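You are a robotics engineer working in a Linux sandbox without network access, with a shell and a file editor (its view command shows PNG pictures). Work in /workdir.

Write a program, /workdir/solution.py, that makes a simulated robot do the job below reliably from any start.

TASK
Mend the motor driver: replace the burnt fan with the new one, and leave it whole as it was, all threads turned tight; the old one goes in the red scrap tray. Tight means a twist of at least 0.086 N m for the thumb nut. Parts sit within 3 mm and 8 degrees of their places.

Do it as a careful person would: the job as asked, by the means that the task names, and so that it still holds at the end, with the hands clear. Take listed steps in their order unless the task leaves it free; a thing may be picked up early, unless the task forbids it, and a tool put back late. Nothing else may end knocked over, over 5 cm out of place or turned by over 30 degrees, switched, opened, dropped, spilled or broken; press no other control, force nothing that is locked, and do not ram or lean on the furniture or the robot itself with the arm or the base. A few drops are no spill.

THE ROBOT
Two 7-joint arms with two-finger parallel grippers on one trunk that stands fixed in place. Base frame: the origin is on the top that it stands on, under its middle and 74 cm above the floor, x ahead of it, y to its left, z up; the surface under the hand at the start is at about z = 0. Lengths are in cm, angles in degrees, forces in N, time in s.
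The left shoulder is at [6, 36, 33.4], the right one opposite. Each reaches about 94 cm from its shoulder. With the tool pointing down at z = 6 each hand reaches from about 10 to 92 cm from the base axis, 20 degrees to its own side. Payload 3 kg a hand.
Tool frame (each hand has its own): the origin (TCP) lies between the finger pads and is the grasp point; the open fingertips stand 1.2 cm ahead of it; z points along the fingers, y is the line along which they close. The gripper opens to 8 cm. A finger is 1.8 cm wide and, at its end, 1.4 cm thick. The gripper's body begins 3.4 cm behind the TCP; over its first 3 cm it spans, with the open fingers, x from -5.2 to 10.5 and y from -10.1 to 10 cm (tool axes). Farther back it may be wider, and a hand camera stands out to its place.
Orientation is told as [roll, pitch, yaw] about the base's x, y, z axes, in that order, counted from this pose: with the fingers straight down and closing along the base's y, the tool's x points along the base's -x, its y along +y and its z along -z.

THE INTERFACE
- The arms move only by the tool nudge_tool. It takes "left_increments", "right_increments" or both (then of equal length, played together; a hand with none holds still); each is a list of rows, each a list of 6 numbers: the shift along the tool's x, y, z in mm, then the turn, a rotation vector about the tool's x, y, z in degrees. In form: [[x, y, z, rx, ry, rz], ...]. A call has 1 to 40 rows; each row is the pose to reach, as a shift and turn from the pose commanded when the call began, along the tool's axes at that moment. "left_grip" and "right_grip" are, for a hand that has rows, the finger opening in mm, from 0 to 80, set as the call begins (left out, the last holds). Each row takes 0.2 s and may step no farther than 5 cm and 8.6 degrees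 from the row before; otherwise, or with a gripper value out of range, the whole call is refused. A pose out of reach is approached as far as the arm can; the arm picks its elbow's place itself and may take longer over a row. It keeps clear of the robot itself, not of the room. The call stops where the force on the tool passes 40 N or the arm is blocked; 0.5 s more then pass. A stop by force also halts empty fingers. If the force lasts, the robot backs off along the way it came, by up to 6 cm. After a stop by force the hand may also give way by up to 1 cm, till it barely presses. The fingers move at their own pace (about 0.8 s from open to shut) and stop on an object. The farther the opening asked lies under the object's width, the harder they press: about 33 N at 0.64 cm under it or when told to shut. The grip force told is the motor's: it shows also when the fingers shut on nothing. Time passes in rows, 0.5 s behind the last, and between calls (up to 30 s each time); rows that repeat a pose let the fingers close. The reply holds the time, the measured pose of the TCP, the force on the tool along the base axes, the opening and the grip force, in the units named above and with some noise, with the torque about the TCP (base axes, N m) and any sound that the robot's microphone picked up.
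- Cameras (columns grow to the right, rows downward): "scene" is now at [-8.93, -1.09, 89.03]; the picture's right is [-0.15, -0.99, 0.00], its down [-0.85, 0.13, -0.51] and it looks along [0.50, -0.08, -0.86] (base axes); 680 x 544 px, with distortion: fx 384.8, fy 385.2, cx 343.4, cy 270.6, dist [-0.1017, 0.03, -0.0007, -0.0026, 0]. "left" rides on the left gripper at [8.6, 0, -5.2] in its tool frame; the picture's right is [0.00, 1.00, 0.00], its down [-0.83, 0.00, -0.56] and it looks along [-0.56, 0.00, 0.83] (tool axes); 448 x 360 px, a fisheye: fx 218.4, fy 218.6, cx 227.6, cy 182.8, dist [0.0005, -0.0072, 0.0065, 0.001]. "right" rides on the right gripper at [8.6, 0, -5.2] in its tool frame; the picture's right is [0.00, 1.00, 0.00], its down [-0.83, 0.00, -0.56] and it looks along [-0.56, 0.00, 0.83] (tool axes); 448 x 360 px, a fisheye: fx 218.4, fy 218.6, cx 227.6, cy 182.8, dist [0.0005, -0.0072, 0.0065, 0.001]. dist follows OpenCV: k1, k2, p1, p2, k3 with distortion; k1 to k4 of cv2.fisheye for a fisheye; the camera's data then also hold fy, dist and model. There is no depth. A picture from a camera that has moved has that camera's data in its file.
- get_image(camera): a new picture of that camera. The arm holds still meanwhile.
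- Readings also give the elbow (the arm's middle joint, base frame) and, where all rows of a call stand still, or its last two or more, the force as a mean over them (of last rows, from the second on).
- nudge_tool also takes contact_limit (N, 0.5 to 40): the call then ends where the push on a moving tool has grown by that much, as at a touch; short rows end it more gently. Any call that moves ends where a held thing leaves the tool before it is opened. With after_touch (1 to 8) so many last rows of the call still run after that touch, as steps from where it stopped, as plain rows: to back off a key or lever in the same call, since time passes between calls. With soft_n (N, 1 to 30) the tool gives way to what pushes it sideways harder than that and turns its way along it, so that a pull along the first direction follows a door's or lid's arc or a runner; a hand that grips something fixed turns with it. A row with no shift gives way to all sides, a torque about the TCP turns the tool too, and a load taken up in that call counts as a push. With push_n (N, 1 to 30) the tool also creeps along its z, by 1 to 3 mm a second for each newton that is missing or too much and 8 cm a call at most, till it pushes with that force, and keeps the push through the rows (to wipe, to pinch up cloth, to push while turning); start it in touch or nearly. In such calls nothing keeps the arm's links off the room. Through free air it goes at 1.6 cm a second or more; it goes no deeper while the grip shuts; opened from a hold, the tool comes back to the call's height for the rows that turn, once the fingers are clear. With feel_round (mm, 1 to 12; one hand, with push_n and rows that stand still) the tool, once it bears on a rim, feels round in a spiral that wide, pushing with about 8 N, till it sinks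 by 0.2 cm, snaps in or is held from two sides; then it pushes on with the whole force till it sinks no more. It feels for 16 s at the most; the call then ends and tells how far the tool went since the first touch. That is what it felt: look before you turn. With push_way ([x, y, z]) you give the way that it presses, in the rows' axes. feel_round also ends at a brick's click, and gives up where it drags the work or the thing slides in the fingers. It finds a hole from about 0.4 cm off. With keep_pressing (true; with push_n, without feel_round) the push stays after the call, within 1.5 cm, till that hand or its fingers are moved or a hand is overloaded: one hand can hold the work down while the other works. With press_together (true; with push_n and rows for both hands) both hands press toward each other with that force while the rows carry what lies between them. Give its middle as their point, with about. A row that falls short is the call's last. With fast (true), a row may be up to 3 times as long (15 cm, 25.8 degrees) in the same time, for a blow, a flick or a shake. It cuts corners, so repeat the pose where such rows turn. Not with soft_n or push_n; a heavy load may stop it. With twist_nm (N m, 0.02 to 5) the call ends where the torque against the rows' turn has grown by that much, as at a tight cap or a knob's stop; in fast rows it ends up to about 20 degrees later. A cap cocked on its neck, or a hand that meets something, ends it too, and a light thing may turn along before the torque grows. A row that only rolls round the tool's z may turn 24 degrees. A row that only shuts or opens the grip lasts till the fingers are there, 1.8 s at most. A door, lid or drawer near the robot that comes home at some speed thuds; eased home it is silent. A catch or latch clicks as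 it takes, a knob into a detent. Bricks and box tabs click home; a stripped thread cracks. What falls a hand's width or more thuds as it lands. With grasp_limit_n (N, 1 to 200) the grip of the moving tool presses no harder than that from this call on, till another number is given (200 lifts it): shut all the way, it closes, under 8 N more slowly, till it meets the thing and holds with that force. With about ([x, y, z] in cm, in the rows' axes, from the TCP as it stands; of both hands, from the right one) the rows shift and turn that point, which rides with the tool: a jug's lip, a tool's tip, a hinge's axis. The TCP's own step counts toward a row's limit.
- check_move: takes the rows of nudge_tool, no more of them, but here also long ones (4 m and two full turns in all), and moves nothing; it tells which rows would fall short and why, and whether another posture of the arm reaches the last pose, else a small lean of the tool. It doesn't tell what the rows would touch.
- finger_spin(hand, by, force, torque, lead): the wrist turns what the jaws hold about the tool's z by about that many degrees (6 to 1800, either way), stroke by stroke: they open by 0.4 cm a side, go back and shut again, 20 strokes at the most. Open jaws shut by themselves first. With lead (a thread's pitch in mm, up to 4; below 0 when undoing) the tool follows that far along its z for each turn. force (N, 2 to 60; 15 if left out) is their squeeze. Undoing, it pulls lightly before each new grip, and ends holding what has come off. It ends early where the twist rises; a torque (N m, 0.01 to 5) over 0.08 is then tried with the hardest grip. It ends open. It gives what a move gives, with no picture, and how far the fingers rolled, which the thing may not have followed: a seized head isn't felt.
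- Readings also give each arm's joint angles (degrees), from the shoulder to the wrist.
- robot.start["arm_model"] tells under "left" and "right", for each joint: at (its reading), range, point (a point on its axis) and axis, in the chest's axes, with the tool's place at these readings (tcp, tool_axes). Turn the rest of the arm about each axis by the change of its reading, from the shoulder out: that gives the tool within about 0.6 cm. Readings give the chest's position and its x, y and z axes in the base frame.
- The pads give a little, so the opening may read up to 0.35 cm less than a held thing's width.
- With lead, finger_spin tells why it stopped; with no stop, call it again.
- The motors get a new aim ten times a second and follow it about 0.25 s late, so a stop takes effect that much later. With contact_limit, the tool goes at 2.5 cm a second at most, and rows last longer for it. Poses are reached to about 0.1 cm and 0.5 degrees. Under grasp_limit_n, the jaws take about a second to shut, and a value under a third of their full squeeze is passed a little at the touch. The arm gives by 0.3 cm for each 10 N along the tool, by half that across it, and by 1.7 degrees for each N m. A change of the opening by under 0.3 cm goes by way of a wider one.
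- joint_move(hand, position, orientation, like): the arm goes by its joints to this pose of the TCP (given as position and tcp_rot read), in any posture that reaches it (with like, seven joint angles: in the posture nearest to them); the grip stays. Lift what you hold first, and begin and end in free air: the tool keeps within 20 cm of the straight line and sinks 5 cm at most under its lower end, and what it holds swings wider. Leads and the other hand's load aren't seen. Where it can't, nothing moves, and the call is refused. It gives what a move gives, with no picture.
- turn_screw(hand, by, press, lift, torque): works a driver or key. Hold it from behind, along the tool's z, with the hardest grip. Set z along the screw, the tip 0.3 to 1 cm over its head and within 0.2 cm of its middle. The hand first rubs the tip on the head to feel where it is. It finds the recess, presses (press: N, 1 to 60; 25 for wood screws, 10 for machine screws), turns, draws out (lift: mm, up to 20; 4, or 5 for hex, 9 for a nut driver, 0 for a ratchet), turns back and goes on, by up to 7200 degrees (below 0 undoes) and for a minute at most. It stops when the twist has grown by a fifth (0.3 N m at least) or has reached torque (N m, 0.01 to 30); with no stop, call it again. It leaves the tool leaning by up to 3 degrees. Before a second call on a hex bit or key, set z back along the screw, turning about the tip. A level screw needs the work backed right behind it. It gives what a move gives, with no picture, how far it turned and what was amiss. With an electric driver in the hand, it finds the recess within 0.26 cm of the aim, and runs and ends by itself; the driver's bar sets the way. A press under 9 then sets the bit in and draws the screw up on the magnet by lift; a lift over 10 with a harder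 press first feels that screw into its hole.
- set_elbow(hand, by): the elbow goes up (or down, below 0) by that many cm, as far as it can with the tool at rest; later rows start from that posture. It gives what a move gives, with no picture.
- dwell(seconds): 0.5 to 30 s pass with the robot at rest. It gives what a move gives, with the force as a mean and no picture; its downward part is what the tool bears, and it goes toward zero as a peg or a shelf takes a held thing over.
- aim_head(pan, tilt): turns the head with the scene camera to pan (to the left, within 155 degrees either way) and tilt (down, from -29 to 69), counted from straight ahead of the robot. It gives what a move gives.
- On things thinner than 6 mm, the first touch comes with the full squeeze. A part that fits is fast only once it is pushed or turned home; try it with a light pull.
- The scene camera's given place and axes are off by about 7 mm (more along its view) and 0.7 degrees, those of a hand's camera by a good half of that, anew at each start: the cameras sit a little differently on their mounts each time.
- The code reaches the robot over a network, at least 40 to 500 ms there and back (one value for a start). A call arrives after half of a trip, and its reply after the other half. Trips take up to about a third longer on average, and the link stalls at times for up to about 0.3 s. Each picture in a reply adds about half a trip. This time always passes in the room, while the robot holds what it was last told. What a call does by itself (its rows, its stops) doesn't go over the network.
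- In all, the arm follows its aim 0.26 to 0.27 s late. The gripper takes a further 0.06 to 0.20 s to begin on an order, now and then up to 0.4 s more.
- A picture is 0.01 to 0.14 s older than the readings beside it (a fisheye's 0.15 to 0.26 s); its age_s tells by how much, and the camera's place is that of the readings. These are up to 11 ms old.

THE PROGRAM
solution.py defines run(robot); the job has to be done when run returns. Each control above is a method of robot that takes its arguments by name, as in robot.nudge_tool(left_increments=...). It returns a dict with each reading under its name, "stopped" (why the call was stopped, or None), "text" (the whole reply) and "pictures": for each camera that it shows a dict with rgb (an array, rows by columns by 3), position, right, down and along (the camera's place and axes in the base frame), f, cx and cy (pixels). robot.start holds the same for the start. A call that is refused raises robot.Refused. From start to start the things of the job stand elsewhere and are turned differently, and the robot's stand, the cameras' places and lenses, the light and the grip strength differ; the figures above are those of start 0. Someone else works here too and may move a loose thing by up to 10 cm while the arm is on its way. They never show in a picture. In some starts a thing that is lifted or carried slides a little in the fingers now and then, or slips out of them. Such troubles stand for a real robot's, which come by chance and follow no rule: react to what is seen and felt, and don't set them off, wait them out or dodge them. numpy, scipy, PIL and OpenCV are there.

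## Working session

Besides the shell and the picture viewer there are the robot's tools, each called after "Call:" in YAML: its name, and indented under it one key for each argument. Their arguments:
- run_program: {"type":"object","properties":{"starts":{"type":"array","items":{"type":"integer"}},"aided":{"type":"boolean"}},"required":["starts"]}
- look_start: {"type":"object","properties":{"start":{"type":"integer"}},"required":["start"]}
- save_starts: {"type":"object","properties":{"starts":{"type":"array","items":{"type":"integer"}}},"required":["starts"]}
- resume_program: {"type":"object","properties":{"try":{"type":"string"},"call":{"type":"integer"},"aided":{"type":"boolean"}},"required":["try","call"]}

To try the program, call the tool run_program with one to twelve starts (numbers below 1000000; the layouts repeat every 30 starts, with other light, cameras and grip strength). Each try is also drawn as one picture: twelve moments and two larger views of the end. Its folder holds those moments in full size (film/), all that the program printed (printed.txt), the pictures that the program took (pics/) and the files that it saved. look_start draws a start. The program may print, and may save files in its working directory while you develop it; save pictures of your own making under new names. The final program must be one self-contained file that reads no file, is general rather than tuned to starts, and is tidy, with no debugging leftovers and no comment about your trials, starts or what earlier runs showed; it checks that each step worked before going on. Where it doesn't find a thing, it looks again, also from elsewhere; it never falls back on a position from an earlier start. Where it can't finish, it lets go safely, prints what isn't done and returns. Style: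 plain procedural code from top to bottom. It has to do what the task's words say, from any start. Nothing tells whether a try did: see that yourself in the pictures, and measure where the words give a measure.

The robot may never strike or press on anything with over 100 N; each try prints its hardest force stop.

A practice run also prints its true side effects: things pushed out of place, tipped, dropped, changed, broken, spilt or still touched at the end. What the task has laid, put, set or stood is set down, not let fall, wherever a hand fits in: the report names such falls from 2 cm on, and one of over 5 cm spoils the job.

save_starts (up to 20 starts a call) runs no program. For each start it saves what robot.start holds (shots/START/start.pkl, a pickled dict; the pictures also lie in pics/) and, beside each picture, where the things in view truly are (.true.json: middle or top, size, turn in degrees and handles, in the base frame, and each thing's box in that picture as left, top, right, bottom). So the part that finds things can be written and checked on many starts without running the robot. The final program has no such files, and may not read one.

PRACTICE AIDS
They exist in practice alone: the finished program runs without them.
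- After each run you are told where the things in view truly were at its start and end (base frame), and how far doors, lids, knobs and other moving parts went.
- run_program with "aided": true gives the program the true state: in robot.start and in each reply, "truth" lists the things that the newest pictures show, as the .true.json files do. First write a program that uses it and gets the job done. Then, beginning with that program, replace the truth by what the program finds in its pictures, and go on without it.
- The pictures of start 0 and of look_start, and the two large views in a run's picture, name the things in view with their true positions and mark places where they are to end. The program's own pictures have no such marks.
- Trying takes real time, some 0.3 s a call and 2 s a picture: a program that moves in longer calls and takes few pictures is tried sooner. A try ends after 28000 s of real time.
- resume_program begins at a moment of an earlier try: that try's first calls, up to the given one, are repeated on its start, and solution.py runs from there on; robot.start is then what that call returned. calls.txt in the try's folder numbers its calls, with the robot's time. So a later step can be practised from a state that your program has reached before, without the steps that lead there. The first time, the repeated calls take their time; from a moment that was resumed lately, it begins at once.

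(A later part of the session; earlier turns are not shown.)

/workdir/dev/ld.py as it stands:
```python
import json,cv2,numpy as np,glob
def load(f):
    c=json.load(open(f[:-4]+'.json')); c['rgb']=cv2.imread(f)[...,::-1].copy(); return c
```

```bash
cd /workdir && cat src/4_look.py
```

```text
# ---------------------------------------------------------------- looking for things

OVERVIEW = frame(4.6, 3, HOVER)
TABLE = (np.array([2, -50]), np.array([62, 52]))
BENCH = (np.array([-8, -52]), np.array([66, 78]))


def picture(robot, camera):
    noted(robot.dwell(seconds=0.5))
    check_hold(robot)
    pic = robot.get_image(camera=camera)["pictures"][camera]
    return prepared(pic, (given_place(pic) if camera == "scene" else hand_pose(camera)) @ cameras[camera])


def table_spots(step, area=TABLE):
    return lattice(*(np.arange(low, high, step) for low, high in zip(*area)), [0])


def has_colours(pic, name, pose):
    """Whether the middle and the rim of the top face have the colours of this part."""
    top = HEIGHT[name]
    middle = circle(0, 0, top, 0.6 if name in STUDS else 0.8, 16, LIGHT)[:, :3]
    rim = np.tile(np.r_[lattice([-2.3, 2.3], [-1.45, 1.45], [top]), lattice([-1.45, 1.45], [-2.3, 2.3], [top])], (2, 1))
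    middle, rim = np.median(np.nan_to_num(colours(pic, np.array([middle, rim]), pose)), axis=1)
    if name == "new fan":
        return middle[2] > 0.75 and rim @ LIGHT < 0.7 * (middle @ LIGHT)
    if name == "burnt fan":
        return middle @ YELLOW > 0.1 and middle[2] < 0.75 and rim @ YELLOW < 0.3
    if name == "filter":
        return rim[2] > 0.7 and middle[0] < 0.8 * rim[0]
    return (rim if name == "guard" else middle) @ YELLOW > 0.3


def in_sight(pic, name, spots):
    """The spots, set on what lies under them, where the part would have room and would show."""
    spots = np.c_[spots[:, :2], floor_under(spots)]
    blocks = obstacles(name, *TRAYS)
    tops = spots + [0, 0, HEIGHT[name]]
    eye = pic["place"][:3, 3]
    rays = (eye - tops) / norm(eye - tops, axis=1)[:, None]
    middle = np.array([pic["cx"], pic["cy"]])
    good = (rays @ pic["place"][:3, 2] < -0.5) & (distances(tops, blocks) > 0.6)
    good &= (np.abs(pixels(pic, apply(inv(pic["place"]), tops)) - middle) < 0.95 * middle).all(1)
    for reach in (1.5, 3, 5, 7, 9, 12, 15, 18, 22, 26):
        good[good] = (distances(tops[good] + reach * rays[good], blocks) > 0) | (norm(eye - tops[good], axis=1) < reach)
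    return spots[good]


def likeliest(pic, name, spots, step):
    """The pose at one of the spots where the picture is most like the upright part, and its score."""
    spots = in_sight(pic, name, spots)
    if len(spots) == 0:
        return None, 0
    return found(pic, shape_in(pic, name), spots, [0] if name in STUDS else range(-45, 45, 10), step)


def spotted(pic, name, spots, step):
    """The pose of a part that stands upright at one of the spots, or None."""
    pose, value = likeliest(pic, name, spots, step)
    if value < 0.5 or not has_colours(pic, name, pose):
        return None
    return with_plug([pic], name, pose) if name in FANS else like(pose, places.get(name, places["driver"]))


def like(pose, model):
    """The square part's pose, turned in quarter turns to lie most like model."""
    return min((pose @ frame(yaw=yaw) for yaw in (0, 90, 180, 270)), key=lambda option: turn_between(option, model))


def recognised(pic, name):
    """Bring a part's place up to date from a close picture; tells whether it was seen."""
    for half, step in ((1.5, 0.15), (13, 0.25)):
        pose = spotted(pic, name, around(places[name], half, step), step)
        if pose is not None:
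            places[name] = pose
            return True
    return False


def tray_seen(pic, name):
    """Bring a tray's place up to date from a close picture; tells whether it was seen."""
    pose, value = found(pic, SHAPES[name], around(places[name], 1, 0.25), yaw_of(places[name]) + steps(3, 3), 0.25)
    if value > 0.3:
        places[name] = pose
    return value > 0.3


def survey(pic, names):
    """Find the large things in a picture of the scene camera; gives those that don't show."""
    guard = rectangle(0, 0, 8.8, 2.5, 2.5, 12, YELLOW / 0.4, (0.9, 0))
    searches = {"driver": (range(-24, 25, 8), 0.6), "leaflet": (range(-40, 41, 5), 1.0),
                "scrap tray": (range(-90, 90, 10), 1.0), "spares tray": (range(-45, 45, 10), 1.0)}
    missing = []
    for name in names:
        yaws, step = searches[name]
        shape = np.r_[SHAPES[name], guard] if name == "driver" else SHAPES[name]
        spots = table_spots(step)
        if name == "spares tray":
            spots = spots[distances(spots, obstacles(name, *SEAT)) > 4]
        pose, value = found(pic, shape, spots, yaws, step)
        if value > 0.45:
            places[name] = pose
        else:
            missing.append(name)
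    return missing


def scene_pictures(robot):
    """Pictures of the scene camera from several sides, with the arms out of the way."""
    pan, tilt = readings["head pan, tilt"]
    park(robot, "right")
    park(robot, "left")
    yield picture(robot, "scene")
    for turn in (-25, 25, 0):
        noted(robot.aim_head(pan=pan + turn, tilt=tilt))
        yield picture(robot, "scene")


def survey_again(robot, names):
    for pic in scene_pictures(robot):
        names = survey(pic, names)
        if not names:
            return
    raise Setback("the " + " and the ".join(names) + " can't be found")


def lookouts(robot):
    """Pictures that cover the table: from the head, and then from the left hand."""
    yield from scene_pictures(robot)
    for x, y, yaw in ((42, 24, 0), (40, 0, 0), (32, -24, 0), (28, -22, -150), (28, 0, -180), (36, 26, -180)):
        if travelled(robot, "left", frame(x, y, 30, yaw)):
            yield picture(robot, "left")


def resting_scores(pics, name, poses, gap):
    """How well each pose fits all pictures but the worst, and how well it rests on what is under it."""
    values = np.sort([solid_scores(pic, SOLIDS[name], poses, gap) for pic in pics], 0)[len(pics) > 2:].mean(0)
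    points = SOLIDS[name][:, :3] @ poses[:, :3, :3].transpose(0, 2, 1) + poses[:, None, :3, 3]
    return values - np.minimum(0.4 * np.abs(clearance(points)), 0.15)


def fallen_pose(pics, name, middle, reach, tilts):
    """Breed the best pose from random ones with these tilts that lie within reach of middle; gives its score too."""
    chance, centre, blocks = np.random.default_rng(0), np.array([0, 0, HEIGHT[name] / 2]), obstacles(name)
    count, coarse = len(tilts), 0.4 if name in STUDS else 0.6
    turns = Rotation.from_euler("ZY", np.c_[chance.uniform(0, 360, count), tilts], degrees=True).as_matrix()
    spots = middle + chance.uniform(-reach, reach, (count, 3))
    floors = floor_under(spots + chance.uniform(-0.5, 0.5, (count, 3)) * WIDTH[name])
    spots[:, 2] = floors - (turns[:, 2] @ (SOLIDS[name][:, :3] - centre).T).min(1)
    for gap, kept in zip(np.geomspace(coarse, 0.1, 8), (300, 150, 60, 40, 20, 10, 5, 1)):
        poses = np.tile(np.eye(4), (len(spots), 1, 1))
        poses[:, :3, :3], poses[:, :3, 3] = turns, spots - turns @ centre
        values = np.concatenate([resting_scores(pics, name, batch, gap)
                                 for batch in np.array_split(poses, 1 + len(poses) // 2000)])
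        values[distances(spots + [0, 0, 0.4], blocks) < 0.2] = -1
        parents = np.repeat(np.argsort(-values)[:kept], 10 + 300 // kept)
        varied = np.r_[False, parents[1:] == parents[:-1]][:, None]
        spots = spots[parents] + varied * chance.normal(0, 0.6 * gap, (len(parents), 3))
        changes = varied * chance.normal(0, 12 * gap / coarse, (len(parents), 3))
        turns = Rotation.from_rotvec(changes, degrees=True).as_matrix() @ turns[parents]
    return poses[values.argmax()], values.max()


def settled(pics, name, pose):
    """The true one of the poses that share this outline, made level if it nearly is."""
    centre, below = centre_of(name, pose), frame(z=-HEIGHT[name] / 2)
    if name in STUDS:
        if abs(tilt_of(pose) - 90) > 73:
            return frame(*centre, pitch=180 * shows_boss(pics, centre)) @ below
        return frame(*centre, np.degrees(np.arctan2(pose[1, 2], pose[0, 2])), tilt_of(pose)) @ below
    sides = [pose, pose @ frame(z=HEIGHT[name], roll=180)]
    pose = max(sides, key=lambda side: label_light(pics, side)) if name == "new fan" else min(sides, key=tilt_of)
    if abs(tilt_of(pose) - 90) > 84:
        pose = frame(*centre, yaw_of(pose), 180 * (tilt_of(pose) > 90)) @ below
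    return with_plug(pics, name, pose) if name in FANS else like(pose, places["driver"])


def is_plain(name):
    """Whether the part stands upright on the table, in a tray or on the driver."""
    return tilt_of(places[name]) < 0.1 and abs(clearance(places[name][None, :3, 3])) < 0.3


def views_round(robot, spot):
    """Pictures of a spot from up to four sides, taken by the hand that gets round it better."""
    height = max(HOVER + 1, floor_under(spot[None])[0] + 9)
    poses = [frame(*spot[:2], height, yaw) @ frame(1.5) for yaw in (0, 180, 90, -90, 45, -135, 135, -45)]
    counts = {hand: sum(posture(hand, pose) is not None for pose in poses) for hand in PARKED}
    hand, pics = "left" if counts["left"] >= min(4, counts["right"]) else "right", []
    if hand not in calibrated:
        calibrate(robot, hand)
    park(robot, other(hand))
    for pose in poses:
        if len(pics) < 4 and travelled(robot, hand, pose):
            pics.append(picture(robot, hand))
    return pics


def examine(robot, name, spot, reach):
    """Find out how a part lies within reach of a spot; tells whether it is there."""
    pics = views_round(robot, spot)
    if len(pics) < 2:
        return False
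    if sum(is_seated(pic, name) for pic in pics) > 1:
        places[name] = seat(name)
        return True
    tilts = np.tile(np.r_[0:180:10, [0, 180] * 5], 200 + 12 * reach**2)
    pose, value = fallen_pose(pics, name, spot, reach, tilts)
    centre = centre_of(name, pose)
    if value > 0.25 and norm((centre - spot)[:2]) > 4:
        pics = max(views_round(robot, centre), pics, key=len)
    pose, value = max((fallen_pose(pics, name, centre, 1.5, np.abs(side - tilts[:3000] / 2)) for side in (0, 180)),
                      key=lambda result: result[1])
    if value > 0.42:
        places[name] = settled(pics, name, pose)
    return value > 0.42


def search(robot, name):
    """Find a part that has gone missing: first where it was last, then all over the table."""
    if name in leads and examine(robot, name, leads[name][:3, 3], 11):
        return
    spots = table_spots(0.35, BENCH)
    spots = spots[floor_under(spots) <= LID]
    for pic in lookouts(robot):
        pose, value = likeliest(pic, name, spots, 0.35)
        if value > 0.4:
            if examine(robot, name, pose[:3, 3], 4):
                return
            spots = spots[norm((spots - pose[:3, 3])[:, :2], axis=1) > 4]
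    raise Setback(f"the {name} can't be found")


def calibrate(robot, hand):
    """Look at the driver from several sides, and fit both its place and the camera's true seat."""
    side = -1 if hand == "left" else 1
    shape = stack_shape() if len(mounted) == 5 else SHAPES["driver"]
    start, pics, edges = places["driver"], [], []
    park(robot, other(hand))
    for yaw, ahead, z in ((0, 4.6, 19), (0, 0, 13), (90, 2, 13), (180, 0, 13), (180, 4.6, 14), (0, 4.6, 14)):
        if not travelled(robot, hand, start @ frame(yaw=side * yaw) @ frame(ahead, 0, z)):
            continue
        pic = picture(robot, hand)
        if not pics:
            start = found(pic, SHAPES["driver"], around(start, 11, 0.3), yaw_of(start) + steps(6, 3), 0.3)[0]
        spots = lattice(steps(2, 0.1), steps(2, 0.1), steps(1.4, 0.2)) + start[:3, 3]
        pose = fitted(pic, shape, found(pic, shape, spots, [yaw_of(start)], 0.1)[0], (0.5, 0.5, 0.5, 2, 1, 1), (3, 2))
        if score(pic, shape, pose) > 0.55:
            pics.append(pic)
            edges.append(edges_near(pic, shape, inv(pic["place"]) @ pose, 1.5))
    if len(pics) < 3:
        raise Setback(f"the {hand} camera doesn't see the driver")

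    def seen_at(x, pic):
        return inv(pic["place"] @ frame(*x[3:])) @ start @ frame(x[0], x[1], 0, x[2])

    spread = np.array([1, 1, 2, 0.4, 0.4, 0.7, 0.5, 0.5, 0.5])
    x = solved(pics, edges, seen_at, solved(pics, edges, seen_at, np.zeros(9), spread, 5), spread, 0.5)
    x = solved(pics, [edges_near(pic, shape, seen_at(x, pic), 1.5) for pic in pics], seen_at, x, spread, 0.4)
    cameras[hand] = cameras[hand] @ frame(*x[3:])
    driver = start @ frame(x[0], x[1], 0, x[2])
    travel(robot, hand, driver @ OVERVIEW)
    calibrated[hand] = lid_print(picture(robot, hand), driver)
    return driver


def measure_driver(robot):
    """Bring the driver's place up to date; gives the picture that shows its lid and its stack."""
    park(robot, "right")
    for _ in range(4):
        before = places["driver"]
        travel(robot, "left", before @ OVERVIEW)
        pic = picture(robot, "left")
        pose = aligned_by_lid(pic, before)
        if pose is None:
            pose, value = found(pic, SHAPES["driver"], around(before, 11, 0.3), yaw_of(before) + steps(30, 3), 0.3)
            if value > 0.4:
                places["driver"] = pose
            else:
                survey_again(robot, ["driver"])
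            continue
        places["driver"] = pose
        if apart(pose, before) < 0.4:
            return pic
    raise Setback("the driver's place can't be measured")


def is_seated(pic, name):
    """Whether the picture shows this part on top of the stack: flat on its seat or, a nut, anywhere up its stud."""
    shape = shape_in(pic, name)
    heights, least, turn = ((0, 0.25, 0.5, 0.75), 0.55, 0) if name in STUDS else ((0,), 0.4, 3)
    for start in (raised(seat(name), height) for height in heights):
        pose = fitted(pic, shape, start, (0.2, 0.2, 0.3, turn, turn, turn), (3, 2, 1.5))
        if (score(pic, shape, pose) > least and has_colours(pic, name, pose)
                and norm((pose - start)[:3, 3]) < 0.28 and turn_between(pose, start) < 4):
            return True
    return False


def is_on_studs(name):
    """Whether a part that was taken to lie free is in fact on the studs; if so, it is noted as mounted."""
    off = inv(seat(name)) @ places[name]
    square = tilt_of(off) < 15 if name in STUDS else turn_between(off, frame()) < 4
    if square and apart(off, frame()) < 0.28 and abs(off[2, 3]) < (1.1 if name in STUDS else 0.28):
        mounted.append(name)
        del places[name]
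    return name in mounted


def sits_right(robot, name):
    """Whether a part that was taken to be mounted is so; if not, it is found and noted as lying free."""
    if is_seated(measure_driver(robot), name):
        return True
    mounted.remove(name)
    leads[name] = seat(name)
    search(robot, name)
    return is_on_studs(name)


def is_bare(pic, pose):
    """Whether nothing lies on the table where the held part and the fingers beside it are to come down."""
    name, hand, image = held["name"], held["hand"], pic["image"].copy()
    fingers = hand_points(gap(hand))
    hiding = np.r_[apply(held["pose"], part_points(name) * 1.1), fingers[fingers[:, 2] < 3] * 1.1]
    hidden = pixels(pic, apply(inv(pic["place"]) @ hand_pose(hand), hiding))
    cv2.fillConvexPoly(image, cv2.convexHull(hidden.astype(np.int32)), (np.nan,) * 3)
    xs, ys = steps(WIDTH[name] / 2 + 0.5, 0.25), steps(WIDTH[name] / 2 + 2, 0.25)
    patch = colours(dict(pic, image=image), lattice(xs, ys, [0]).reshape(len(xs), len(ys), 3),
                    frame(*centre_of(name, pose)[:2], 0, yaw_of(pose @ inv(held["pose"]))))
    jumps = np.abs(patch[2:, 2:] - patch[:-2, 2:]).max(2) + np.abs(patch[2:, 2:] - patch[2:, :-2]).max(2)
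    return (jumps > 0.3).mean() < 0.04 and (np.abs(patch @ BLUE) > 0.25).mean() < 0.4


def first_look(robot):
    """Note the cameras' seats, and the things that the first picture shows."""
    pictures = robot.start["pictures"]
    cameras.update({hand: inv(hand_pose(hand)) @ given_place(pictures[hand]) for hand in PARKED}, scene=frame())
    pic = prepared(pictures["scene"], given_place(pictures["scene"]))
    if "driver" not in survey(pic, ["driver", "leaflet", *TRAYS]):
        fan = spotted(pic, "new fan", table_spots(0.4), 0.4)
        if fan is not None:
            places["new fan"] = fan


def locate(robot, name):
    """Find the large things that have not shown yet, and calibrate the cameras on the driver."""
    for hand in PARKED:
        rise(robot, hand, 38)
    missing = [thing for thing in (name, "leaflet", "scrap tray") if thing not in places]
    if missing:
        survey_again(robot, missing)
    driver = calibrate(robot, "left")
    error = frame(*(driver[:3, 3] - places[name][:3, 3]))
    if apart(error, frame()) < 4:
        head = given_place(robot.start["pictures"]["scene"])
        cameras["scene"] = inv(head) @ error @ head
        places.update({thing: error @ pose for thing, pose in places.items()})
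    places[name] = driver
```

```bash
cd /workdir && cat src/5_job.py
```

```text
# ---------------------------------------------------------------- handling the parts

def level_grip(name):
    """The hand's pose on an upright part, with the fingertips just above the part's underside."""
    return frame(z=1.7 if name in FANS else 1.45 if name in STUDS else 1.4)


def grips(name, pose):
    """Ways to take a part from above: cost, the hand's pose in the part's frame, and the opening to come with."""
    nut, core = name in STUDS, HEIGHT[name] - (1.0 if name in FANS else 0.45)
    depth, points = level_grip(name)[2, 3] - core, hand_points(WIDTH[name] + 0.6)
    leeway = 0.45 if nut else HEIGHT[name] + 0.85 - core - depth   # by how much the grip may be less deep
    leans = range(-180, 180, 5 if tilt_of(pose) > 20 else 15)
    for yaw, lean in itertools.product(range(0, 360, 15 if nut else 90), leans):
        if tilt_of(pose @ frame(yaw=yaw, pitch=lean)) > 38:
            continue
        beside_plug = name in FANS and yaw % 180 != 0
        left_over = max(0, lean - 53, -lean - 35)   # the tilt that the part will keep when it is set down
        onto_plug = name in FANS and left_over > 30 and frame(yaw=yaw, pitch=lean)[0, 2] > 0.01
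        effort = abs(lean) / 7.5 + left_over / 2.5 + 2 * beside_plug + 6 * onto_plug + 0.3 * (not nut and yaw != 0)
        for along, off_pad in itertools.product((-2, 2) if beside_plug else (0,), (0, -0.45, 0.45) if nut else (0,)):
            deep = frame(z=core, yaw=yaw) @ frame(x=along, pitch=lean) @ frame(x=off_pad, z=depth)
            least = max(0, -0.03 - clearance(apply(pose @ deep, points))) / (pose @ deep)[2, 2]
            for back in np.arange(least, leeway, 0.27):
                grip, cost = deep @ frame(z=back), effort + 2 * abs(off_pad) + (8 if nut else 1.5) * back
                if distances(apply(grip, points), blocks_of(name, frame())).min() > 0.15:
                    yield cost, grip, WIDTH[name] + 1.2
                    yield cost + 0.5, grip, WIDTH[name] + 0.6


def fit_to_mount(name, hand, grip):
    """Whether a part that is held with this grip can go on the studs."""
    return hand == "left" and tilt_of(grip) < 6 and (name in STUDS or reaches(hand, seat(name) @ grip))


def hand_room(goal, opening, blocks):
    """The room that the open hand has round itself at this pose."""
    points = apply(goal, hand_points(opening))
    return distances(points, blocks).min() if clearance(points) > -0.1 else -1


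def best_grip(name, refused):
    """Hand, grip and opening for a part that lies free; a grip with which it can go on the studs is preferred."""
    pose, blocks, options = places[name], obstacles(name), []
    mountable = [yaw for yaw in (0, 90, 180, 270) if fit_to_mount(name, "left", frame(yaw=yaw) @ level_grip(name))]
    for cost, grip, opening in grips(name, pose):
        room = hand_room(pose @ grip, opening, blocks)
        if room > 0.1:
            cost += 4 * max(0, 0.8 - room) + abs(yaw_of(pose @ grip)) / 900
            direct = tilt_of(grip) < 6 and (name in STUDS or round(yaw_of(grip)) % 360 in mountable)
            options += [(cost + 6 * (not direct), "left", grip, opening), (cost + 9, "right", grip, opening)]
    unreachable = list(refused)
    for _, hand, grip, opening in sorted(options, key=lambda option: option[0]):
        goal = pose @ grip
        if any(hand == user and turn_between(goal, tried) < 7 and apart(goal, tried) < 2 for user, tried in unreachable):
            continue
        if reaches(hand, goal) and hand_room(hover_over(goal), opening, blocks) > 0.8:
            return hand, grip, opening
        unreachable.append((hand, goal))
    raise Setback(f"no hand reaches the {name}")


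def reaches(hand, goal):
    """Whether the arm reaches this pose, and the one above it, with its elbow in the same place."""
    low = posture(hand, goal)
    high = None if low is None else posture(hand, hover_over(goal))
    return high is not None and abs(high[2] - low[2]) < 30


def hover_over(goal):
    return at_height(goal, max(HOVER, goal[2, 3] + 3.5))


def take_hold(hand, name, pose, grip):
    """Note the part, last seen at pose, as held; the fingers have centred it and turned it square."""
    off = inv(hand_pose(hand)) @ pose @ grip
    inside = frame(off[0, 3], 0, off[2, 3], pitch=pitch_of(off)) @ inv(grip)
    held.update(name=name, hand=hand, pose=inside @ frame(yaw=yaw_of(grip) * (name in STUDS)), refused=[])


def follow_slide(pic):
    """Measure anew how the held part sits between the fingers, if its top is turned to the camera."""
    tool, shape = hand_pose(held["hand"]), shape_in(pic, held["name"])
    known = tool @ held["pose"]
    if apply(inv(known), pic["place"][:3, 3])[2] < HEIGHT[held["name"]] + 1.5:
        return
    spots = apply(tool, lattice(steps(1.6, 0.1), [0], steps(0.8, 0.1)) + held["pose"][:3, 3])
    turns = [unshifted(tool @ frame(pitch=pitch) @ held["pose"]) for pitch in steps(32, 4)]
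    starts = [known] + [best_pose(pic, shape, spots, choice, 0.1) for choice in ([unshifted(known)], turns)]
    poses = [fitted(pic, shape, start, (0.3, 0.2, 0.2, 1, 3, 3), (3, 2, 1.5)) for start in starts]
    changes = [norm((pose - known)[:3, 3]) + turn_between(pose, known) / 5 for pose in poses]
    pose = poses[np.argmax([score(pic, shape, pose) - 0.04 * change for pose, change in zip(poses, changes)])]
    if turn_between(pose, known) < 2.5:
        pose = fitted(pic, shape, frame(*pose[:3, 3]) @ unshifted(known), (0.2, 0.2, 0.2, 0, 0, 0), (2, 1.5))
    if score(pic, shape, pose) > 0.35:
        held["pose"] = inv(tool) @ pose


def carrying_to(pose):
    """The hand's pose that brings the held part to this pose."""
    return pose @ inv(held["pose"])


def close_on(robot, hand, name, pose, grip):
    set_grip(robot, hand, 0)
    if not -0.35 < gap(hand) - WIDTH[name] < 0.15:
        set_grip(robot, hand, min(gap(hand) + 1.2, 8))
        raise Setback(f"the fingers missed the {name}")
    take_hold(hand, name, pose, grip)


def hover_for_grip(robot, name):
    """Bring a hand over the free part, and make sure from there of the part's place and of the grip."""
    refused, examined = [], False
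    for _ in range(12):
        if name not in places:
            search(robot, name)
            examined = True
        if is_on_studs(name):
            raise Setback(f"the {name} is on the studs")
        hand, grip, opening = best_grip(name, refused)
        if hand not in calibrated:
            calibrate(robot, hand)
        park(robot, other(hand))
        goal = places[name] @ grip
        if not travelled(robot, hand, hover_over(goal)):
            refused.append((hand, goal))
            continue
        set_grip(robot, hand, opening)
        pic = picture(robot, hand)
        for tray in TRAYS.keys() & places.keys():
            if apart(places[tray], goal) < 16:
                tray_seen(pic, tray)
        seen = is_plain(name) and recognised(pic, name)
        if is_plain(name) and not seen and not examined:
            leads[name] = places.pop(name)
            continue
        choice, grip, opening = best_grip(name, refused)
        goal = places[name] @ grip
        if choice == hand and apart(goal, hand_pose(hand)) < 1.5 and turn_between(goal, hand_pose(hand)) < 8:
            if can_glide(robot, hand, goal):
                return hand, grip, opening, seen
            refused.append((hand, goal))
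    raise Setback(f"no hand gets over the {name}")


def pick_up(robot, name):
    hand, grip, opening, seen = hover_for_grip(robot, name)
    pose = leads[name] = places.pop(name)
    if abs(gap(hand) - opening) > 0.3:
        set_grip(robot, hand, opening)
    settle(robot, hand, hover_over(pose @ grip))
    if not glide(robot, hand, raised(pose @ grip, HEIGHT[name] + 0.8)):
        raise Setback(f"the hand met something over the {name}")
    if seen and tilt_of(grip) < 6:
        pic = picture(robot, hand)
        close = fitted(pic, shape_in(pic, name), pose)
        if score(pic, shape_in(pic, name), close) < 0.45 or apart(close, pose) > 0.5:
            raise Setback(f"the {name} has been moved")
        pose = pose @ frame(*(inv(pose) @ close)[:2, 3]) if name in STUDS else close
    settle(robot, hand, raised(pose @ grip, HEIGHT[name] + 0.3))
    if not glide(robot, hand, pose @ grip, 0.3, 4) and hand_pose(hand)[2, 3] > (pose @ grip)[2, 3] + 0.3:
        raise Setback(f"the fingers met something beside the {name}")
    close_on(robot, hand, name, pose, grip)
    if not glide(robot, hand, hover_over(hand_pose(hand)), touch=12):
        let_go(robot)
        raise Setback(f"the {name} is caught")


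def most_upright(name):
    """The held part's pose on the table's origin: as upright as may be with the hand off the table."""
    grip, points = inv(held["pose"]), hand_points(WIDTH[name] + 1.2)
    for turn in sorted(range(-180, 180, 2), key=abs):
        pose = unshifted(grip @ frame(pitch=turn) @ held["pose"])
        heights = apply(pose @ grip, points)[:, 2]
        lift = max(-apply(pose, part_points(name))[:, 2].min(), 0.15 - heights[points[:, 2] < 3].min())
        if heights.min() + lift > 0.14:
            break
    return frame(*-centre_of(name, pose)[:2], lift) @ pose


def in_scrap_tray(name, pose):
    return (np.abs(apply(inv(places["scrap tray"]) @ pose, part_points(name))) < (*TRAYS["scrap tray"][:2], 6)).all()


def resting_places(name):
    """Poses at which the held part could be set down, each with the room to keep round it; the best come first."""
    here, lying, body = hand_pose(held["hand"]) @ held["pose"], most_upright(name), robot_body()
    if name == "burnt fan" and tilt_of(lying) < 1:
        tray, spots = places["scrap tray"], lattice(steps(2, 1), steps(2, 1), [TRAY_FLOOR], range(0, 360, 30))
        poses = [tray @ frame(*spot) @ lying for spot in spots]
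        costs = [apart(pose, tray) + turn_between(pose, here) / 100
                 + 2 * max(0, 2.5 - hand_room(carrying_to(pose), WIDTH[name], body)) for pose in poses]
        for index in np.argsort(costs):
            yield poses[index], 0.6
    spots = lattice(np.arange(8, 60, 2), np.arange(-36, 46, 2), [0])
    room = WIDTH[name] / 2 + 2 + 3 * (tilt_of(lying) > 1)
    spots = spots[(distances(spots + [0, 0, 0.5], obstacles()) > room) & (floor_under(spots) == 0)]
    options = [(spot, yaw) for spot in spots for yaw in range(0, 360, 45)]
    poses = [frame(*spot, yaw_of(places["driver"]) + yaw) @ lying for spot, yaw in options]
    costs = [apart(pose, places["driver"]) + 0.3 * apart(pose, here) + turn_between(pose, here) / 15
             + max(0, 22 - pose[0, 3]) + yaw % 90 / 10 for pose, (_, yaw) in zip(poses, options)]
    for margin, index in itertools.product((1.5, 0.6), np.argsort(costs)):
        yield poses[index], margin


def resting_place(name):
    """The best place where the held part can be set down and, unless it is scrap, be picked up by the left hand."""
    blocks = obstacles()

    def is_handy(hand, goal, margin):
        return is_easy(hand, goal) and hand_room(goal, WIDTH[name] + 1.2, blocks) > margin and reaches(hand, goal)

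    for pose, margin in resting_places(name):
        if any(apart(pose, tried) < near and turn_between(pose, tried) < turn for tried, near, turn in held["refused"]):
            continue
        again = [frame(*pose[:3, 3], yaw_of(pose) + yaw) @ level_grip(name) for yaw in (0, 180)]
        if (distances(apply(pose, part_points(name)), blocks).min() > margin
                and is_handy(held["hand"], carrying_to(pose), margin)
                and (in_scrap_tray(name, pose) or any(is_handy("left", goal, margin) for goal in again))):
            return pose
    raise Setback(f"there is no room for the {name}")


def is_easy(hand, goal):
    """Whether the arm is neither folded up nor stretched out at this pose."""
    return 31 < apart(goal @ frame(z=10), frame(*readings["arm_model"][hand]["point"][0])) < 78


def hover_for_rest(robot):
    """Carry the held part over a place that is seen to be free for it; no place is tried twice."""
    name, hand = held["name"], held["hand"]
    for _ in range(10):
        pose = resting_place(name)
        held["refused"].append((pose, 2.5, 20))
        if not (travelled(robot, hand, hover_over(carrying_to(pose))) and can_glide(robot, hand, carrying_to(pose))):
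            continue
        pic = picture(robot, hand)
        follow_slide(pic)
        if in_scrap_tray(name, pose):
            before = places["scrap tray"]
            if not tray_seen(pic, "scrap tray"):
                survey_again(robot, ["scrap tray"])
            elif apart(before, places["scrap tray"]) < 1.5:
                return places["scrap tray"] @ inv(before) @ pose
        elif is_bare(pic, pose):
            return pose
        else:
            held["refused"].append((pose, WIDTH[name] + 1, 360))
    raise Setback(f"no free place is reached with the {name}")


def let_go(robot):
    name, hand = held["name"], held["hand"]
    leads[name] = hand_pose(hand) @ held["pose"]
    held.clear()
    set_grip(robot, hand, WIDTH[name] + 1)
    rise(robot, hand, hover_over(hand_pose(hand))[2, 3])


def put_down(robot):
    """Set the held part down as upright as the grip allows: the burnt fan in the scrap tray, any other on the table."""
    name, hand = held["name"], held["hand"]
    pose = hover_for_rest(robot)
    clear = glide(robot, hand, raised(carrying_to(pose), 3.2 if in_scrap_tray(name, pose) else 2), touch=4)
    follow_slide(picture(robot, hand))
    if not (clear and glide(robot, hand, raised(carrying_to(pose), 0.5), touch=4)):
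        held["refused"].append((pose, WIDTH[name] + 1, 360))
        raise Setback(f"the {name} met something on its way down")
    glide(robot, hand, raised(carrying_to(pose), -0.6), 0.08, 2.5)
    let_go(robot)
    if tilt_of(pose) < 1:
        places[name] = pose
        if not recognised(picture(robot, hand), name):
            del places[name]


# ---------------------------------------------------------------- the steps of the job

def reach_onto_stack(robot, name, goal):
    """Bring the open fingers round a part that sits on the driver."""
    set_grip(robot, "left", WIDTH[name] + 1.2)
    travel(robot, "left", at_height(goal, HOVER))
    if not glide(robot, "left", raised(goal, HEIGHT[name] + 0.3)):
        raise Setback(f"the hand met something over the {name}")
    settle(robot, "left", raised(goal, HEIGHT[name] + 0.3))
    if not glide(robot, "left", goal, 0.3, 4):
        raise Setback(f"the fingers met something beside the {name}")


def grip_nut(robot, name):
    set_grip(robot, "left", 0)
    if abs(gap("left") - WIDTH[name]) > 0.3:
        raise Setback(f"the fingers missed the {name}")


def roll(robot, by, step, **options):
    """Roll the left hand clockwise about its own axis; gives the reason if that ended early."""
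    count = int(abs(by) / step) + 1
    return nudge(robot, "left", np.outer(np.arange(1, count + 1) / count, [0, 0, 0, 0, 0, by]), **options)["stopped"]


def spin(robot, way, **options):
    """Turn the nut between the fingers by half turns, clockwise for way 1; gives the reason why that ended."""
    start = hand_pose("left")
    for _ in range(26):
        before = hand_pose("left")
        reason = noted(robot.finger_spin(hand="left", by=180 * way, lead=10 * PITCH * way, **options))["stopped"]
        if reason:
            return reason
        # Half a turn mirrors the hand in the stud's axis, so the stud stands midway between the two places.
        start[:2, 3] = (before[:2, 3] + hand_pose("left")[:2, 3]) / 2
        start[2, 3] = max(start[2, 3] - way * PITCH / 2, stack_top() + 1.35)
        roll(robot, -180 * way, 23)
        swing(robot, "left", start, readings["left_joint angles"])
    return "it turns without end"


def unscrew(robot, name):
    reach_onto_stack(robot, name, seat(name) @ level_grip(name) @ frame(yaw=180))
    grip_nut(robot, name)
    reason = spin(robot, -1, force=35)
    if "come off" not in reason:
        raise Setback(f"the {name} doesn't come off: {reason}")
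    take_hold("left", name, hand_pose("left") @ inv(level_grip(name)), level_grip(name))


def lift_off(robot, name):
    """Take the top part of the stack in the left hand and draw it off the studs."""
    if name in STUDS:
        unscrew(robot, name)
    else:
        reach_onto_stack(robot, name, seat(name) @ level_grip(name))
        close_on(robot, "left", name, seat(name), level_grip(name))
    if not glide(robot, "left", carrying_to(at_height(hand_pose("left") @ held["pose"], STUD_TIP + 1.5)), 0.3, 12):
        raise Setback(f"the {name} sticks on the studs")
    mounted.remove(name)


def is_put_away(name):
    if name == "burnt fan":
        return in_scrap_tray(name, places[name])
    return is_plain(name) and places[name][2, 3] < 0.3


def take_off(robot, name):
    """Take a part off the driver and put it away."""
    if name in mounted and sits_right(robot, name):
        lift_off(robot, name)
    for _ in range(6):
        if not held:
            if name not in places:
                search(robot, name)
            if is_put_away(name):
                return
            pick_up(robot, name)
        put_down(robot)
    raise Setback(f"the {name} doesn't stay where it is put")


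def press(robot, rows, force, **options):
    """Let the hand creep straight down till it pushes with this force; gives the held part's height."""
    down = hand_pose("left")[2, :3] * [1, -1, 1]
    nudge(robot, "left", np.zeros((rows, 6)), push_n=force, push_way=down.tolist(), **options)
    return (hand_pose("left") @ held["pose"])[2, 3]


def over_studs(name, height):
    """The hand's pose that holds the part this high over the tips of the studs."""
    return carrying_to(at_height(seat(name), STUD_TIP + height))


def fetch(robot, name):
    """Bring the part over the studs in the left hand, in a grip with which it can go on them; gives the view there."""
    for _ in range(6):
        if not held:
            pick_up(robot, name)
        if fit_to_mount(name, held["hand"], inv(held["pose"])) and travelled(robot, "left", over_studs(name, 1.85)):
            pic = picture(robot, "left")
            follow_slide(pic)
            if fit_to_mount(name, "left", inv(held["pose"])):
                return pic
        put_down(robot)
    raise Setback(f"the {name} can't be gripped the right way")


def slip_over_studs(robot, name):
    """Fetch the part and lower it over the studs: a plate down to its seat, a nut to the start of its thread."""
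    pic = fetch(robot, name)
    if score(pic, SHAPES["driver"], fitted(pic, SHAPES["driver"], places["driver"])) < 0.45:
        measure_driver(robot)
        travel(robot, "left", over_studs(name, 1.85))
        follow_slide(picture(robot, "left"))
    settle(robot, "left", over_studs(name, 0.25))
    bottom = STUD_TIP - 0.25 if name in STUDS else SEAT[name] + 0.12
    height = press(robot, 6 + int(3.5 * (STUD_TIP - SEAT[name])), 4)
    if height > STUD_TIP - 0.2:
        height = press(robot, 3, 5, feel_round=3)
    for _ in range(2):
        if bottom < height < STUD_TIP - 0.2:
            height = press(robot, 15, 8)
    if height > bottom:
        glide(robot, "left", at_height(hand_pose("left"), HOVER), 0.3, 15)
        measure_driver(robot)
        raise Setback(f"the {name} doesn't go down on the studs")
    mounted.append(name)


def tighten(robot, name):
    """Run the nut down its thread, and turn it on slowly till it bears the full twist."""
    held.clear()
    reason = spin(robot, 1, force=20, torque=SNUG)
    if "twist" not in reason:
        raise Setback(f"the {name} doesn't turn tight: {reason}")
    roll(robot, wrapped(yaw_of(hand_pose("left")) - yaw_of(places["driver"]) + 90) - 90, 23)
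    grip_nut(robot, name)
    reason = roll(robot, 78, 2, twist_nm=TIGHT) or ""
    set_grip(robot, "left", WIDTH[name] + 1.2)
    if "torque grew" not in reason:
        raise Setback(f"the {name} doesn't bear the twist")
    rise(robot, "left", HOVER)


def put_on(robot, name):
    """Fix a part in its place on the driver."""
    if name not in mounted or not sits_right(robot, name):
        slip_over_studs(robot, name)
    elif name in STUDS:
        reach_onto_stack(robot, name, raised(seat(name) @ level_grip(name), 0.2))
        grip_nut(robot, name)
    if name in STUDS:
        tighten(robot, name)
    elif held:
        let_go(robot)
    if not sits_right(robot, name):
        raise Setback(f"the {name} doesn't sit right")


def leave(robot, name):
    """Take the hands out of the work."""
    for hand in PARKED:
        park(robot, hand)


JOB = [(locate, "driver"),
       *((take_off, name) for name in ("near nut", "far nut", "guard", "filter", "burnt fan")),
       *((put_on, name) for name in ("new fan", "filter", "guard", "far nut", "near nut")),
       (leave, "driver")]


def back_off(robot):
    """Lift the hands out of the work; only a part that is free stays in the fingers."""
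    if held and held["name"] in mounted:
        held.clear()
    for hand in PARKED:
        if hand_pose(hand)[2, 3] < HOVER - 0.3:
            if held.get("hand") != hand and readings[hand + "_finger_force"] > 3:
                set_grip(robot, hand, min(gap(hand) + 1.2, 8))
            rise(robot, hand, HOVER)


def carried_out(robot, step, name):
    """Do a step of the job, beginning it again after each setback; tells whether it got done."""
    for attempt in range(7):
        try:
            if attempt:
                back_off(robot)
            step(robot, name)
            return True
        except Setback as setback:
            print(f"Setback: {setback}.")
    return False


def give_up(robot, name):
    """Set down what is held, if need be straight below the hand."""
    if held:
        try:
            put_down(robot)
        except Setback:
            if held:
                glide(robot, held["hand"], at_height(hand_pose(held["hand"]), 0), touch=3)
                let_go(robot)
    leave(robot, name)


def run(robot):
    noted(robot.start)
    mounted[:] = ["burnt fan", "filter", "guard", *STUDS]
    first_look(robot)
    for index, (step, name) in enumerate(JOB):
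        if not carried_out(robot, step, name):
            carried_out(robot, give_up, name)
            print("Not done:", ", ".join(f"{step.__name__} the {name}".replace("_", " ") for step, name in JOB[index:]))
            return
    print("The driver is mended.")
```

```bash
cd /workdir && cat dev/f5.py && cat dev/log.py && cat dev/ed.py && cat dev/h.py && ls runs | tail -30 && ls dev
```

```text
"""planning only: recover the parts of the drop experiment"""
from f3 import *
import h
res={**pickle.load(open('/tmp/a.png.pkl','rb')),**pickle.load(open('/tmp/b.png.pkl','rb'))}
def put(hand,pose):
    readings[hand+'_position']=pose[:3,3]; readings[hand+'_tcp_rot']=vec(pose)[3:][::-1]; a=posture(hand,pose); assert a is not None,(hand,vec(pose)); readings[hand+'_joint angles']=a
def go(hand,pose):
    if route(hand,pose,[]) is None: raise NoWay('no way %s %s'%(hand,vec(pose).round()))
    put(hand,pose)
def rest(name):
    refused=[]
    for _ in range(10):
        p=resting_place(name,refused)
        try: go(held['hand'],hover_over(carrying_to(p))); break
        except NoWay: refused.append((p,2.5,20))
    else: raise Setback('no rest reached')
    go(held['hand'],raised(carrying_to(p),3.2 if in_scrap_tray(name,p) else 2))
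    hand=held['hand']; held.clear(); put(hand,hover_over(hand_pose(hand)))
    t=tilt_of(p); stable=(0 if t<29 else 35 if t<68 else 90 if t<117 else 180) if name in STUDS else (0 if t<68 else 90 if t<112 else 180)
    axis=np.cross([0,0,1],p[:3,2]); q=unshifted(p)
    if t>1: q[:3,:3]=Rotation.from_rotvec(axis/norm(axis)*(stable-t),degrees=True).as_matrix()@q[:3,:3]
    q=frame(*(centre_of(name,p)-centre_of(name,q))[:2],p[2,3]*(t<1)-apply(q,part_points(name))[:,2].min())@q
    if name in STUDS: q=frame(*q[:3,3],np.degrees(np.arctan2(q[1,2],q[0,2])),stable)
    places[name]=q; return 'put(%.0f,%.0f) t%.0f'%(*p[:2,3],t)
def pick(name):
    refused=[]
    for _ in range(12):
        hand,grip,op=best_grip(name,refused); put(other(hand),PARKED[other(hand)]); readings[hand+'_finger_gap']=op
        try: go(hand,hover_over(places[name]@grip)); break
        except NoWay: refused.append((hand,places[name]@grip))
    else: raise Setback('no hand gets over')
    p=places.pop(name); put(hand,p@grip); take_hold(hand,name,p,grip); readings[hand+'_finger_gap']=WIDTH[name]; put(hand,hover_over(hand_pose(hand)))
    return '%s %.0f'%(hand[0],np.degrees(np.arctan2(-held['pose'][0,2],held['pose'][2,2])))
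for run,name,ns,t in cases()[int(sys.argv[1]):int(sys.argv[2])]:
    if (run,name) not in res: continue
    shot(run,ns[0]); t0=time.process_time(); held.clear()
    for k in list(places):
        if k in SEAT and k!='new fan': del places[k]
    places[name]=res[run,name]; how=[]
    try:
        for _ in range(6):
            how.append(pick(name))
            if name!='burnt fan' and fit_to_mount(name,held['hand'],inv(held['pose'])): break
            how.append(rest(name))
            if name=='burnt fan' and is_put_away(name): break
        else: raise Setback('loops')
    except Setback as e: how.append('FAIL %s'%e)
    print(run[9:],name,t['centre'],t['tilt'],':',' > '.join(how),'cpu %.0f'%(time.process_time()-t0),flush=True)


# ================= development logging
import time as _time, functools as _ft
_depth = [0]
def _v(T):
    return np.round(np.r_[T[:3, 3], Rotation.from_matrix(T[:3, :3]).as_euler("ZYX", degrees=True)], 2).tolist()
def _s(a):
    if isinstance(a, np.ndarray) and a.shape == (4, 4): return str(_v(a)).replace(' ', '')
    if isinstance(a, (tuple, list)) and len(a) < 5: return '(' + ' '.join(_s(b) for b in a) + ')'
    if isinstance(a, dict) and 'rgb' in a: return 'pic'
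    if isinstance(a, (float, np.floating)): return '%.2f' % a
    if isinstance(a, (str, int, bool, np.bool_)) or a is None: return str(a)
    return ''
def _p(*a): print('%6.0f' % readings.get('time_s', 0), ' ' * _depth[0], *a, flush=True)
def _extra(r):
    return ' / '.join(l for l in r['text'].split('\n') if l and not l.startswith(('left_', 'right_', 'chest', 'head', 'time_s', 'left joints', 'right joints')))[:200]
def _wrap(name, enter=False, state=None):
    f = globals()[name]
    @_ft.wraps(f)
    def g(*a, **k):
        args = ' '.join(filter(None, (_s(x) for x in a))) + ''.join(' %s=%s' % i for i in k.items())
        if enter: _p('>', name, args); _depth[0] += 1
        try: r = f(*a, **k)
        except Setback as e:
            _p('!', name, args, e); raise
        finally: _depth[0] -= enter
        if not enter or r is not None or state: _p(name, args, '->', _s(r), state(*a) if state else '')
        return r
    globals()[name] = g
def _hand(robot=None, h='left', *a):
    h = h if h in ('left', 'right') else 'left'
    return 'at %s j3 %.0f gap %.2f F%s T%s %s' % (_s(hand_pose(h)), readings[h + '_joint angles'][2], gap(h), readings[h + '_ft_force'], readings[h + '_ft_torque'][2], _extra(readings))
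for _n in ('locate', 'examine', 'take_off', 'put_on', 'pick_up', 'put_down', 'search', 'survey_again', 'unscrew', 'slip_over_studs', 'tighten', 'calibrate'): _wrap(_n, True)
for _n in ('best_grip', 'resting_place', 'is_seated', 'is_on_studs', 'is_bare', 'spotted', 'aligned_by_lid', 'survey'): _wrap(_n)
for _n in ('fallen_pose', 'settled', 'likeliest'): _wrap(_n)
_wrap('tray_seen', state=lambda p, n: _s(places[n]))
for _n in ('glide', 'rise', 'can_glide', 'press', 'spin', 'settle', 'travelled', 'set_grip', 'roll'): _wrap(_n, state=_hand)
for _n in ('take_hold', 'follow_slide'): _wrap(_n, state=lambda *a: _s(held['pose']))
_swing = swing
def swing(robot, hand, goal, angles):
    try: ok = _swing(robot, hand, goal, angles)
    except Setback as e:
        _p('swing ended', e, _hand(robot, hand), 'goal', _s(goal)); raise
    if not ok: _p('REFUSED', hand, _s(goal), np.round(angles))
    elif _extra(readings): _p('swing said', _extra(readings))
    return ok
_route = route
def route(hand, goal, refused):
    t = _time.process_time(); way = _route(hand, goal, refused)
    if way is None or len(way) > 1: _p('route', way and [np.round(_v(p)[:4]).astype(int).tolist() for p, a in way], 'cpu %.1f' % (_time.process_time() - t), readings[hand + '_joint angles'] if way is None else '')
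    return way
_picture = picture
_seen = {}; _log = []
def picture(robot, camera):
    noted(robot.dwell(seconds=0.5)); check_hold(robot)
    r = robot.get_image(camera=camera)
    out = []
    for t in r.get('truth', []):
        if 'centre' in t and 'rotor' not in t['name']:
            key = (t['name'], tuple(t['centre']), t['yaw'], t['tilt'])
            if key not in _seen: _seen[key] = 1; out.append('%s %s y%s t%s' % key)
    _seen['n'] = _seen.get('n', 0) + 1
    _p('picture', _seen['n'], camera, '; '.join(out))
    pic = r['pictures'][camera]
    place = (given_place(pic) if camera == "scene" else hand_pose(camera)) @ cameras[camera]
    _log.append(dict(camera=camera, place=place, hand=None if camera == 'scene' else hand_pose(camera), places=dict(places), held=dict(held), mounted=list(mounted), truth=r.get('truth'), readings={k: v for k, v in readings.items() if k not in ('pictures', 'truth')}, time=readings['time_s']))
    return prepared(pic, place)
_run = run
def run(robot):
    try: _run(robot)
    finally:
        import pickle; pickle.dump(_log, open('log.pkl', 'wb'))
        print('cameras', {k: _s(v) for k, v in cameras.items() if k != 'lid'})
        print('\n'.join([' ' * 100] * 32))
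def sub(path, old, new, count=1):
    s=open(path).read(); assert old in s, (path, old[:60]); open(path,'w').write(s.replace(old,new,count))
def between(path, a, b, new):
    s=open(path).read(); i=s.index(a); j=s.index(b,i) if b else len(s); open(path,'w').write(s[:i]+new+s[j:])
H,V,R,L,J=('/workdir/src/'+n for n in ('1_head.py','2_vision.py','3_room.py','4_look.py','5_job.py'))
import sys,glob,json,pickle,time; sys.path.insert(0,'/workdir/dev')
for f in sorted(glob.glob('/workdir/src/[0-9]_*.py')): exec(compile(open(f).read(),f,'exec'))
from ld import load
from lay import lay
np.set_printoptions(suppress=True,linewidth=200)
def vec(T): return np.r_[T[:3,3],Rotation.from_matrix(T[:3,:3]).as_euler('ZYX',degrees=True)]
def draw(pic,shape,pose,sc=3,im=None,edges=True):
    if im is None: im=cv2.resize(pic['rgb'][...,::-1],None,fx=sc,fy=sc,interpolation=cv2.INTER_CUBIC)
    seen=inv(pic['place'])@pose
    for u in pixels(pic,apply(seen,outline(shape,inv(seen)[:3,3]))): cv2.circle(im,tuple(np.round((u+0.5)*sc-0.5).astype(int).tolist()),1,(0,0,255),-1)
    if edges:
        for u in edges_near(pic,shape,seen,1.5)[1]: cv2.circle(im,tuple(np.round((u+0.5)*sc-0.5).astype(int).tolist()),1,(0,255,0),-1)
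    return im
def crop(pic,shape,pose,sc=3,half=200,**k):
    im=draw(pic,shape,pose,sc,**k); u=(pixels(pic,apply(inv(pic['place'])@pose,shape[:,:3])).mean(0)*sc).astype(int)
    im=cv2.copyMakeBorder(im,half,half,half,half,0); u=np.clip(u,0,[im.shape[1]-2*half,im.shape[0]-2*half]); return im[u[1]:u[1]+2*half,u[0]:u[0]+2*half].copy()
def sheet(ims,cols,out='/tmp/a.png'):
    ims=list(ims)
    while len(ims)%cols: ims.append(ims[0]*0)
    cv2.imwrite(out,np.vstack([np.hstack(ims[i:i+cols]) for i in range(0,len(ims),cols)]))

def raw(f):
    p=load(f); return prepared(p,given_place(p))
def shot(run,n):
    """picture n (as numbered in the log) of a run, with the program's state restored"""
    e=pickle.load(open(f'/workdir/runs/{run}/log.pkl','rb'))[n-1]
    f=[f for f in sorted(glob.glob(f'/workdir/runs/{run}/pics/*.png'),key=lambda f:int(f.split('/')[-1].split('_')[0])) if not f.split('/')[-1].startswith('000_')][n-1]
    readings.update(pickle.load(open('/workdir/shots/0/start.pkl','rb')))
    places.clear(); places.update(e['places']); held.clear(); held.update(e['held']); mounted[:]=e['mounted']
    readings.update(e.get('readings',{}))
    if e['hand'] is not None: readings[e['camera']+'_position']=e['hand'][:3,3]; readings[e['camera']+'_tcp_rot']=vec(e['hand'])[3:][::-1]
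    return dict(prepared(load(f),e['place']),file=f,truth=e['truth'])
def plan_map(sc=9):
    """top view of the obstacles; returns image and a function from x,y to pixel"""
    im=np.full((85*sc,135*sc,3),255,np.uint8); px=lambda x,y:(int((78-y)*sc),int((72-x)*sc))
    for z,c in ((12,(215,215,215)),(0.5,(90,90,90))):
        g=lattice(np.arange(-12,70,0.25),np.arange(-55,75,0.25),[z]); d=distances(g,obstacles())
        for p in g[d<0]: cv2.circle(im,px(*p[:2]),1,c,-1)
    for x in range(0,70,10): cv2.putText(im,str(x),px(x,77),0,0.4,(0,0,0))
    for y in range(-50,80,10): cv2.putText(im,str(y),px(-12,y),0,0.4,(0,0,0))
    return im,px
024_start12
024_start15
024_start16
024_start17
024_start18
024_start19
024_start20
024_start21
024_start22
024_start23
024_start25
024_start26
025_start0
025_start11
025_start12
025_start14
025_start15
025_start16
025_start17
025_start18
025_start19
025_start3
025_start4
025_start8
026_start0
026_start18
026_start19
026_start8
027_start15
027_start3
base.py
cal.py
cal2.py
cam0.pkl
dig.py
ed.py
exp015.py
f1.py
f2.py
f3.py
f4.py
f5.py
f6.py
f7.py
f8.py
g1.py
g2.py
g3.py
g4.py
g5.py
g6.py
g7.py
geo.py
h.py
kin.py
lay.py
ld.py
lint.py
log.py
mont.py
orthos.py
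p1.py
p2.py
p3.py
show.sh
t1.py
t2.py
t3.py
t4.py
t5.py
t6.py
t7.py
t8.py
u1.py
u2.py
u3.py
vis.py
x_drop.py
x_pad.py
x_probe.py
x_spin.py
```

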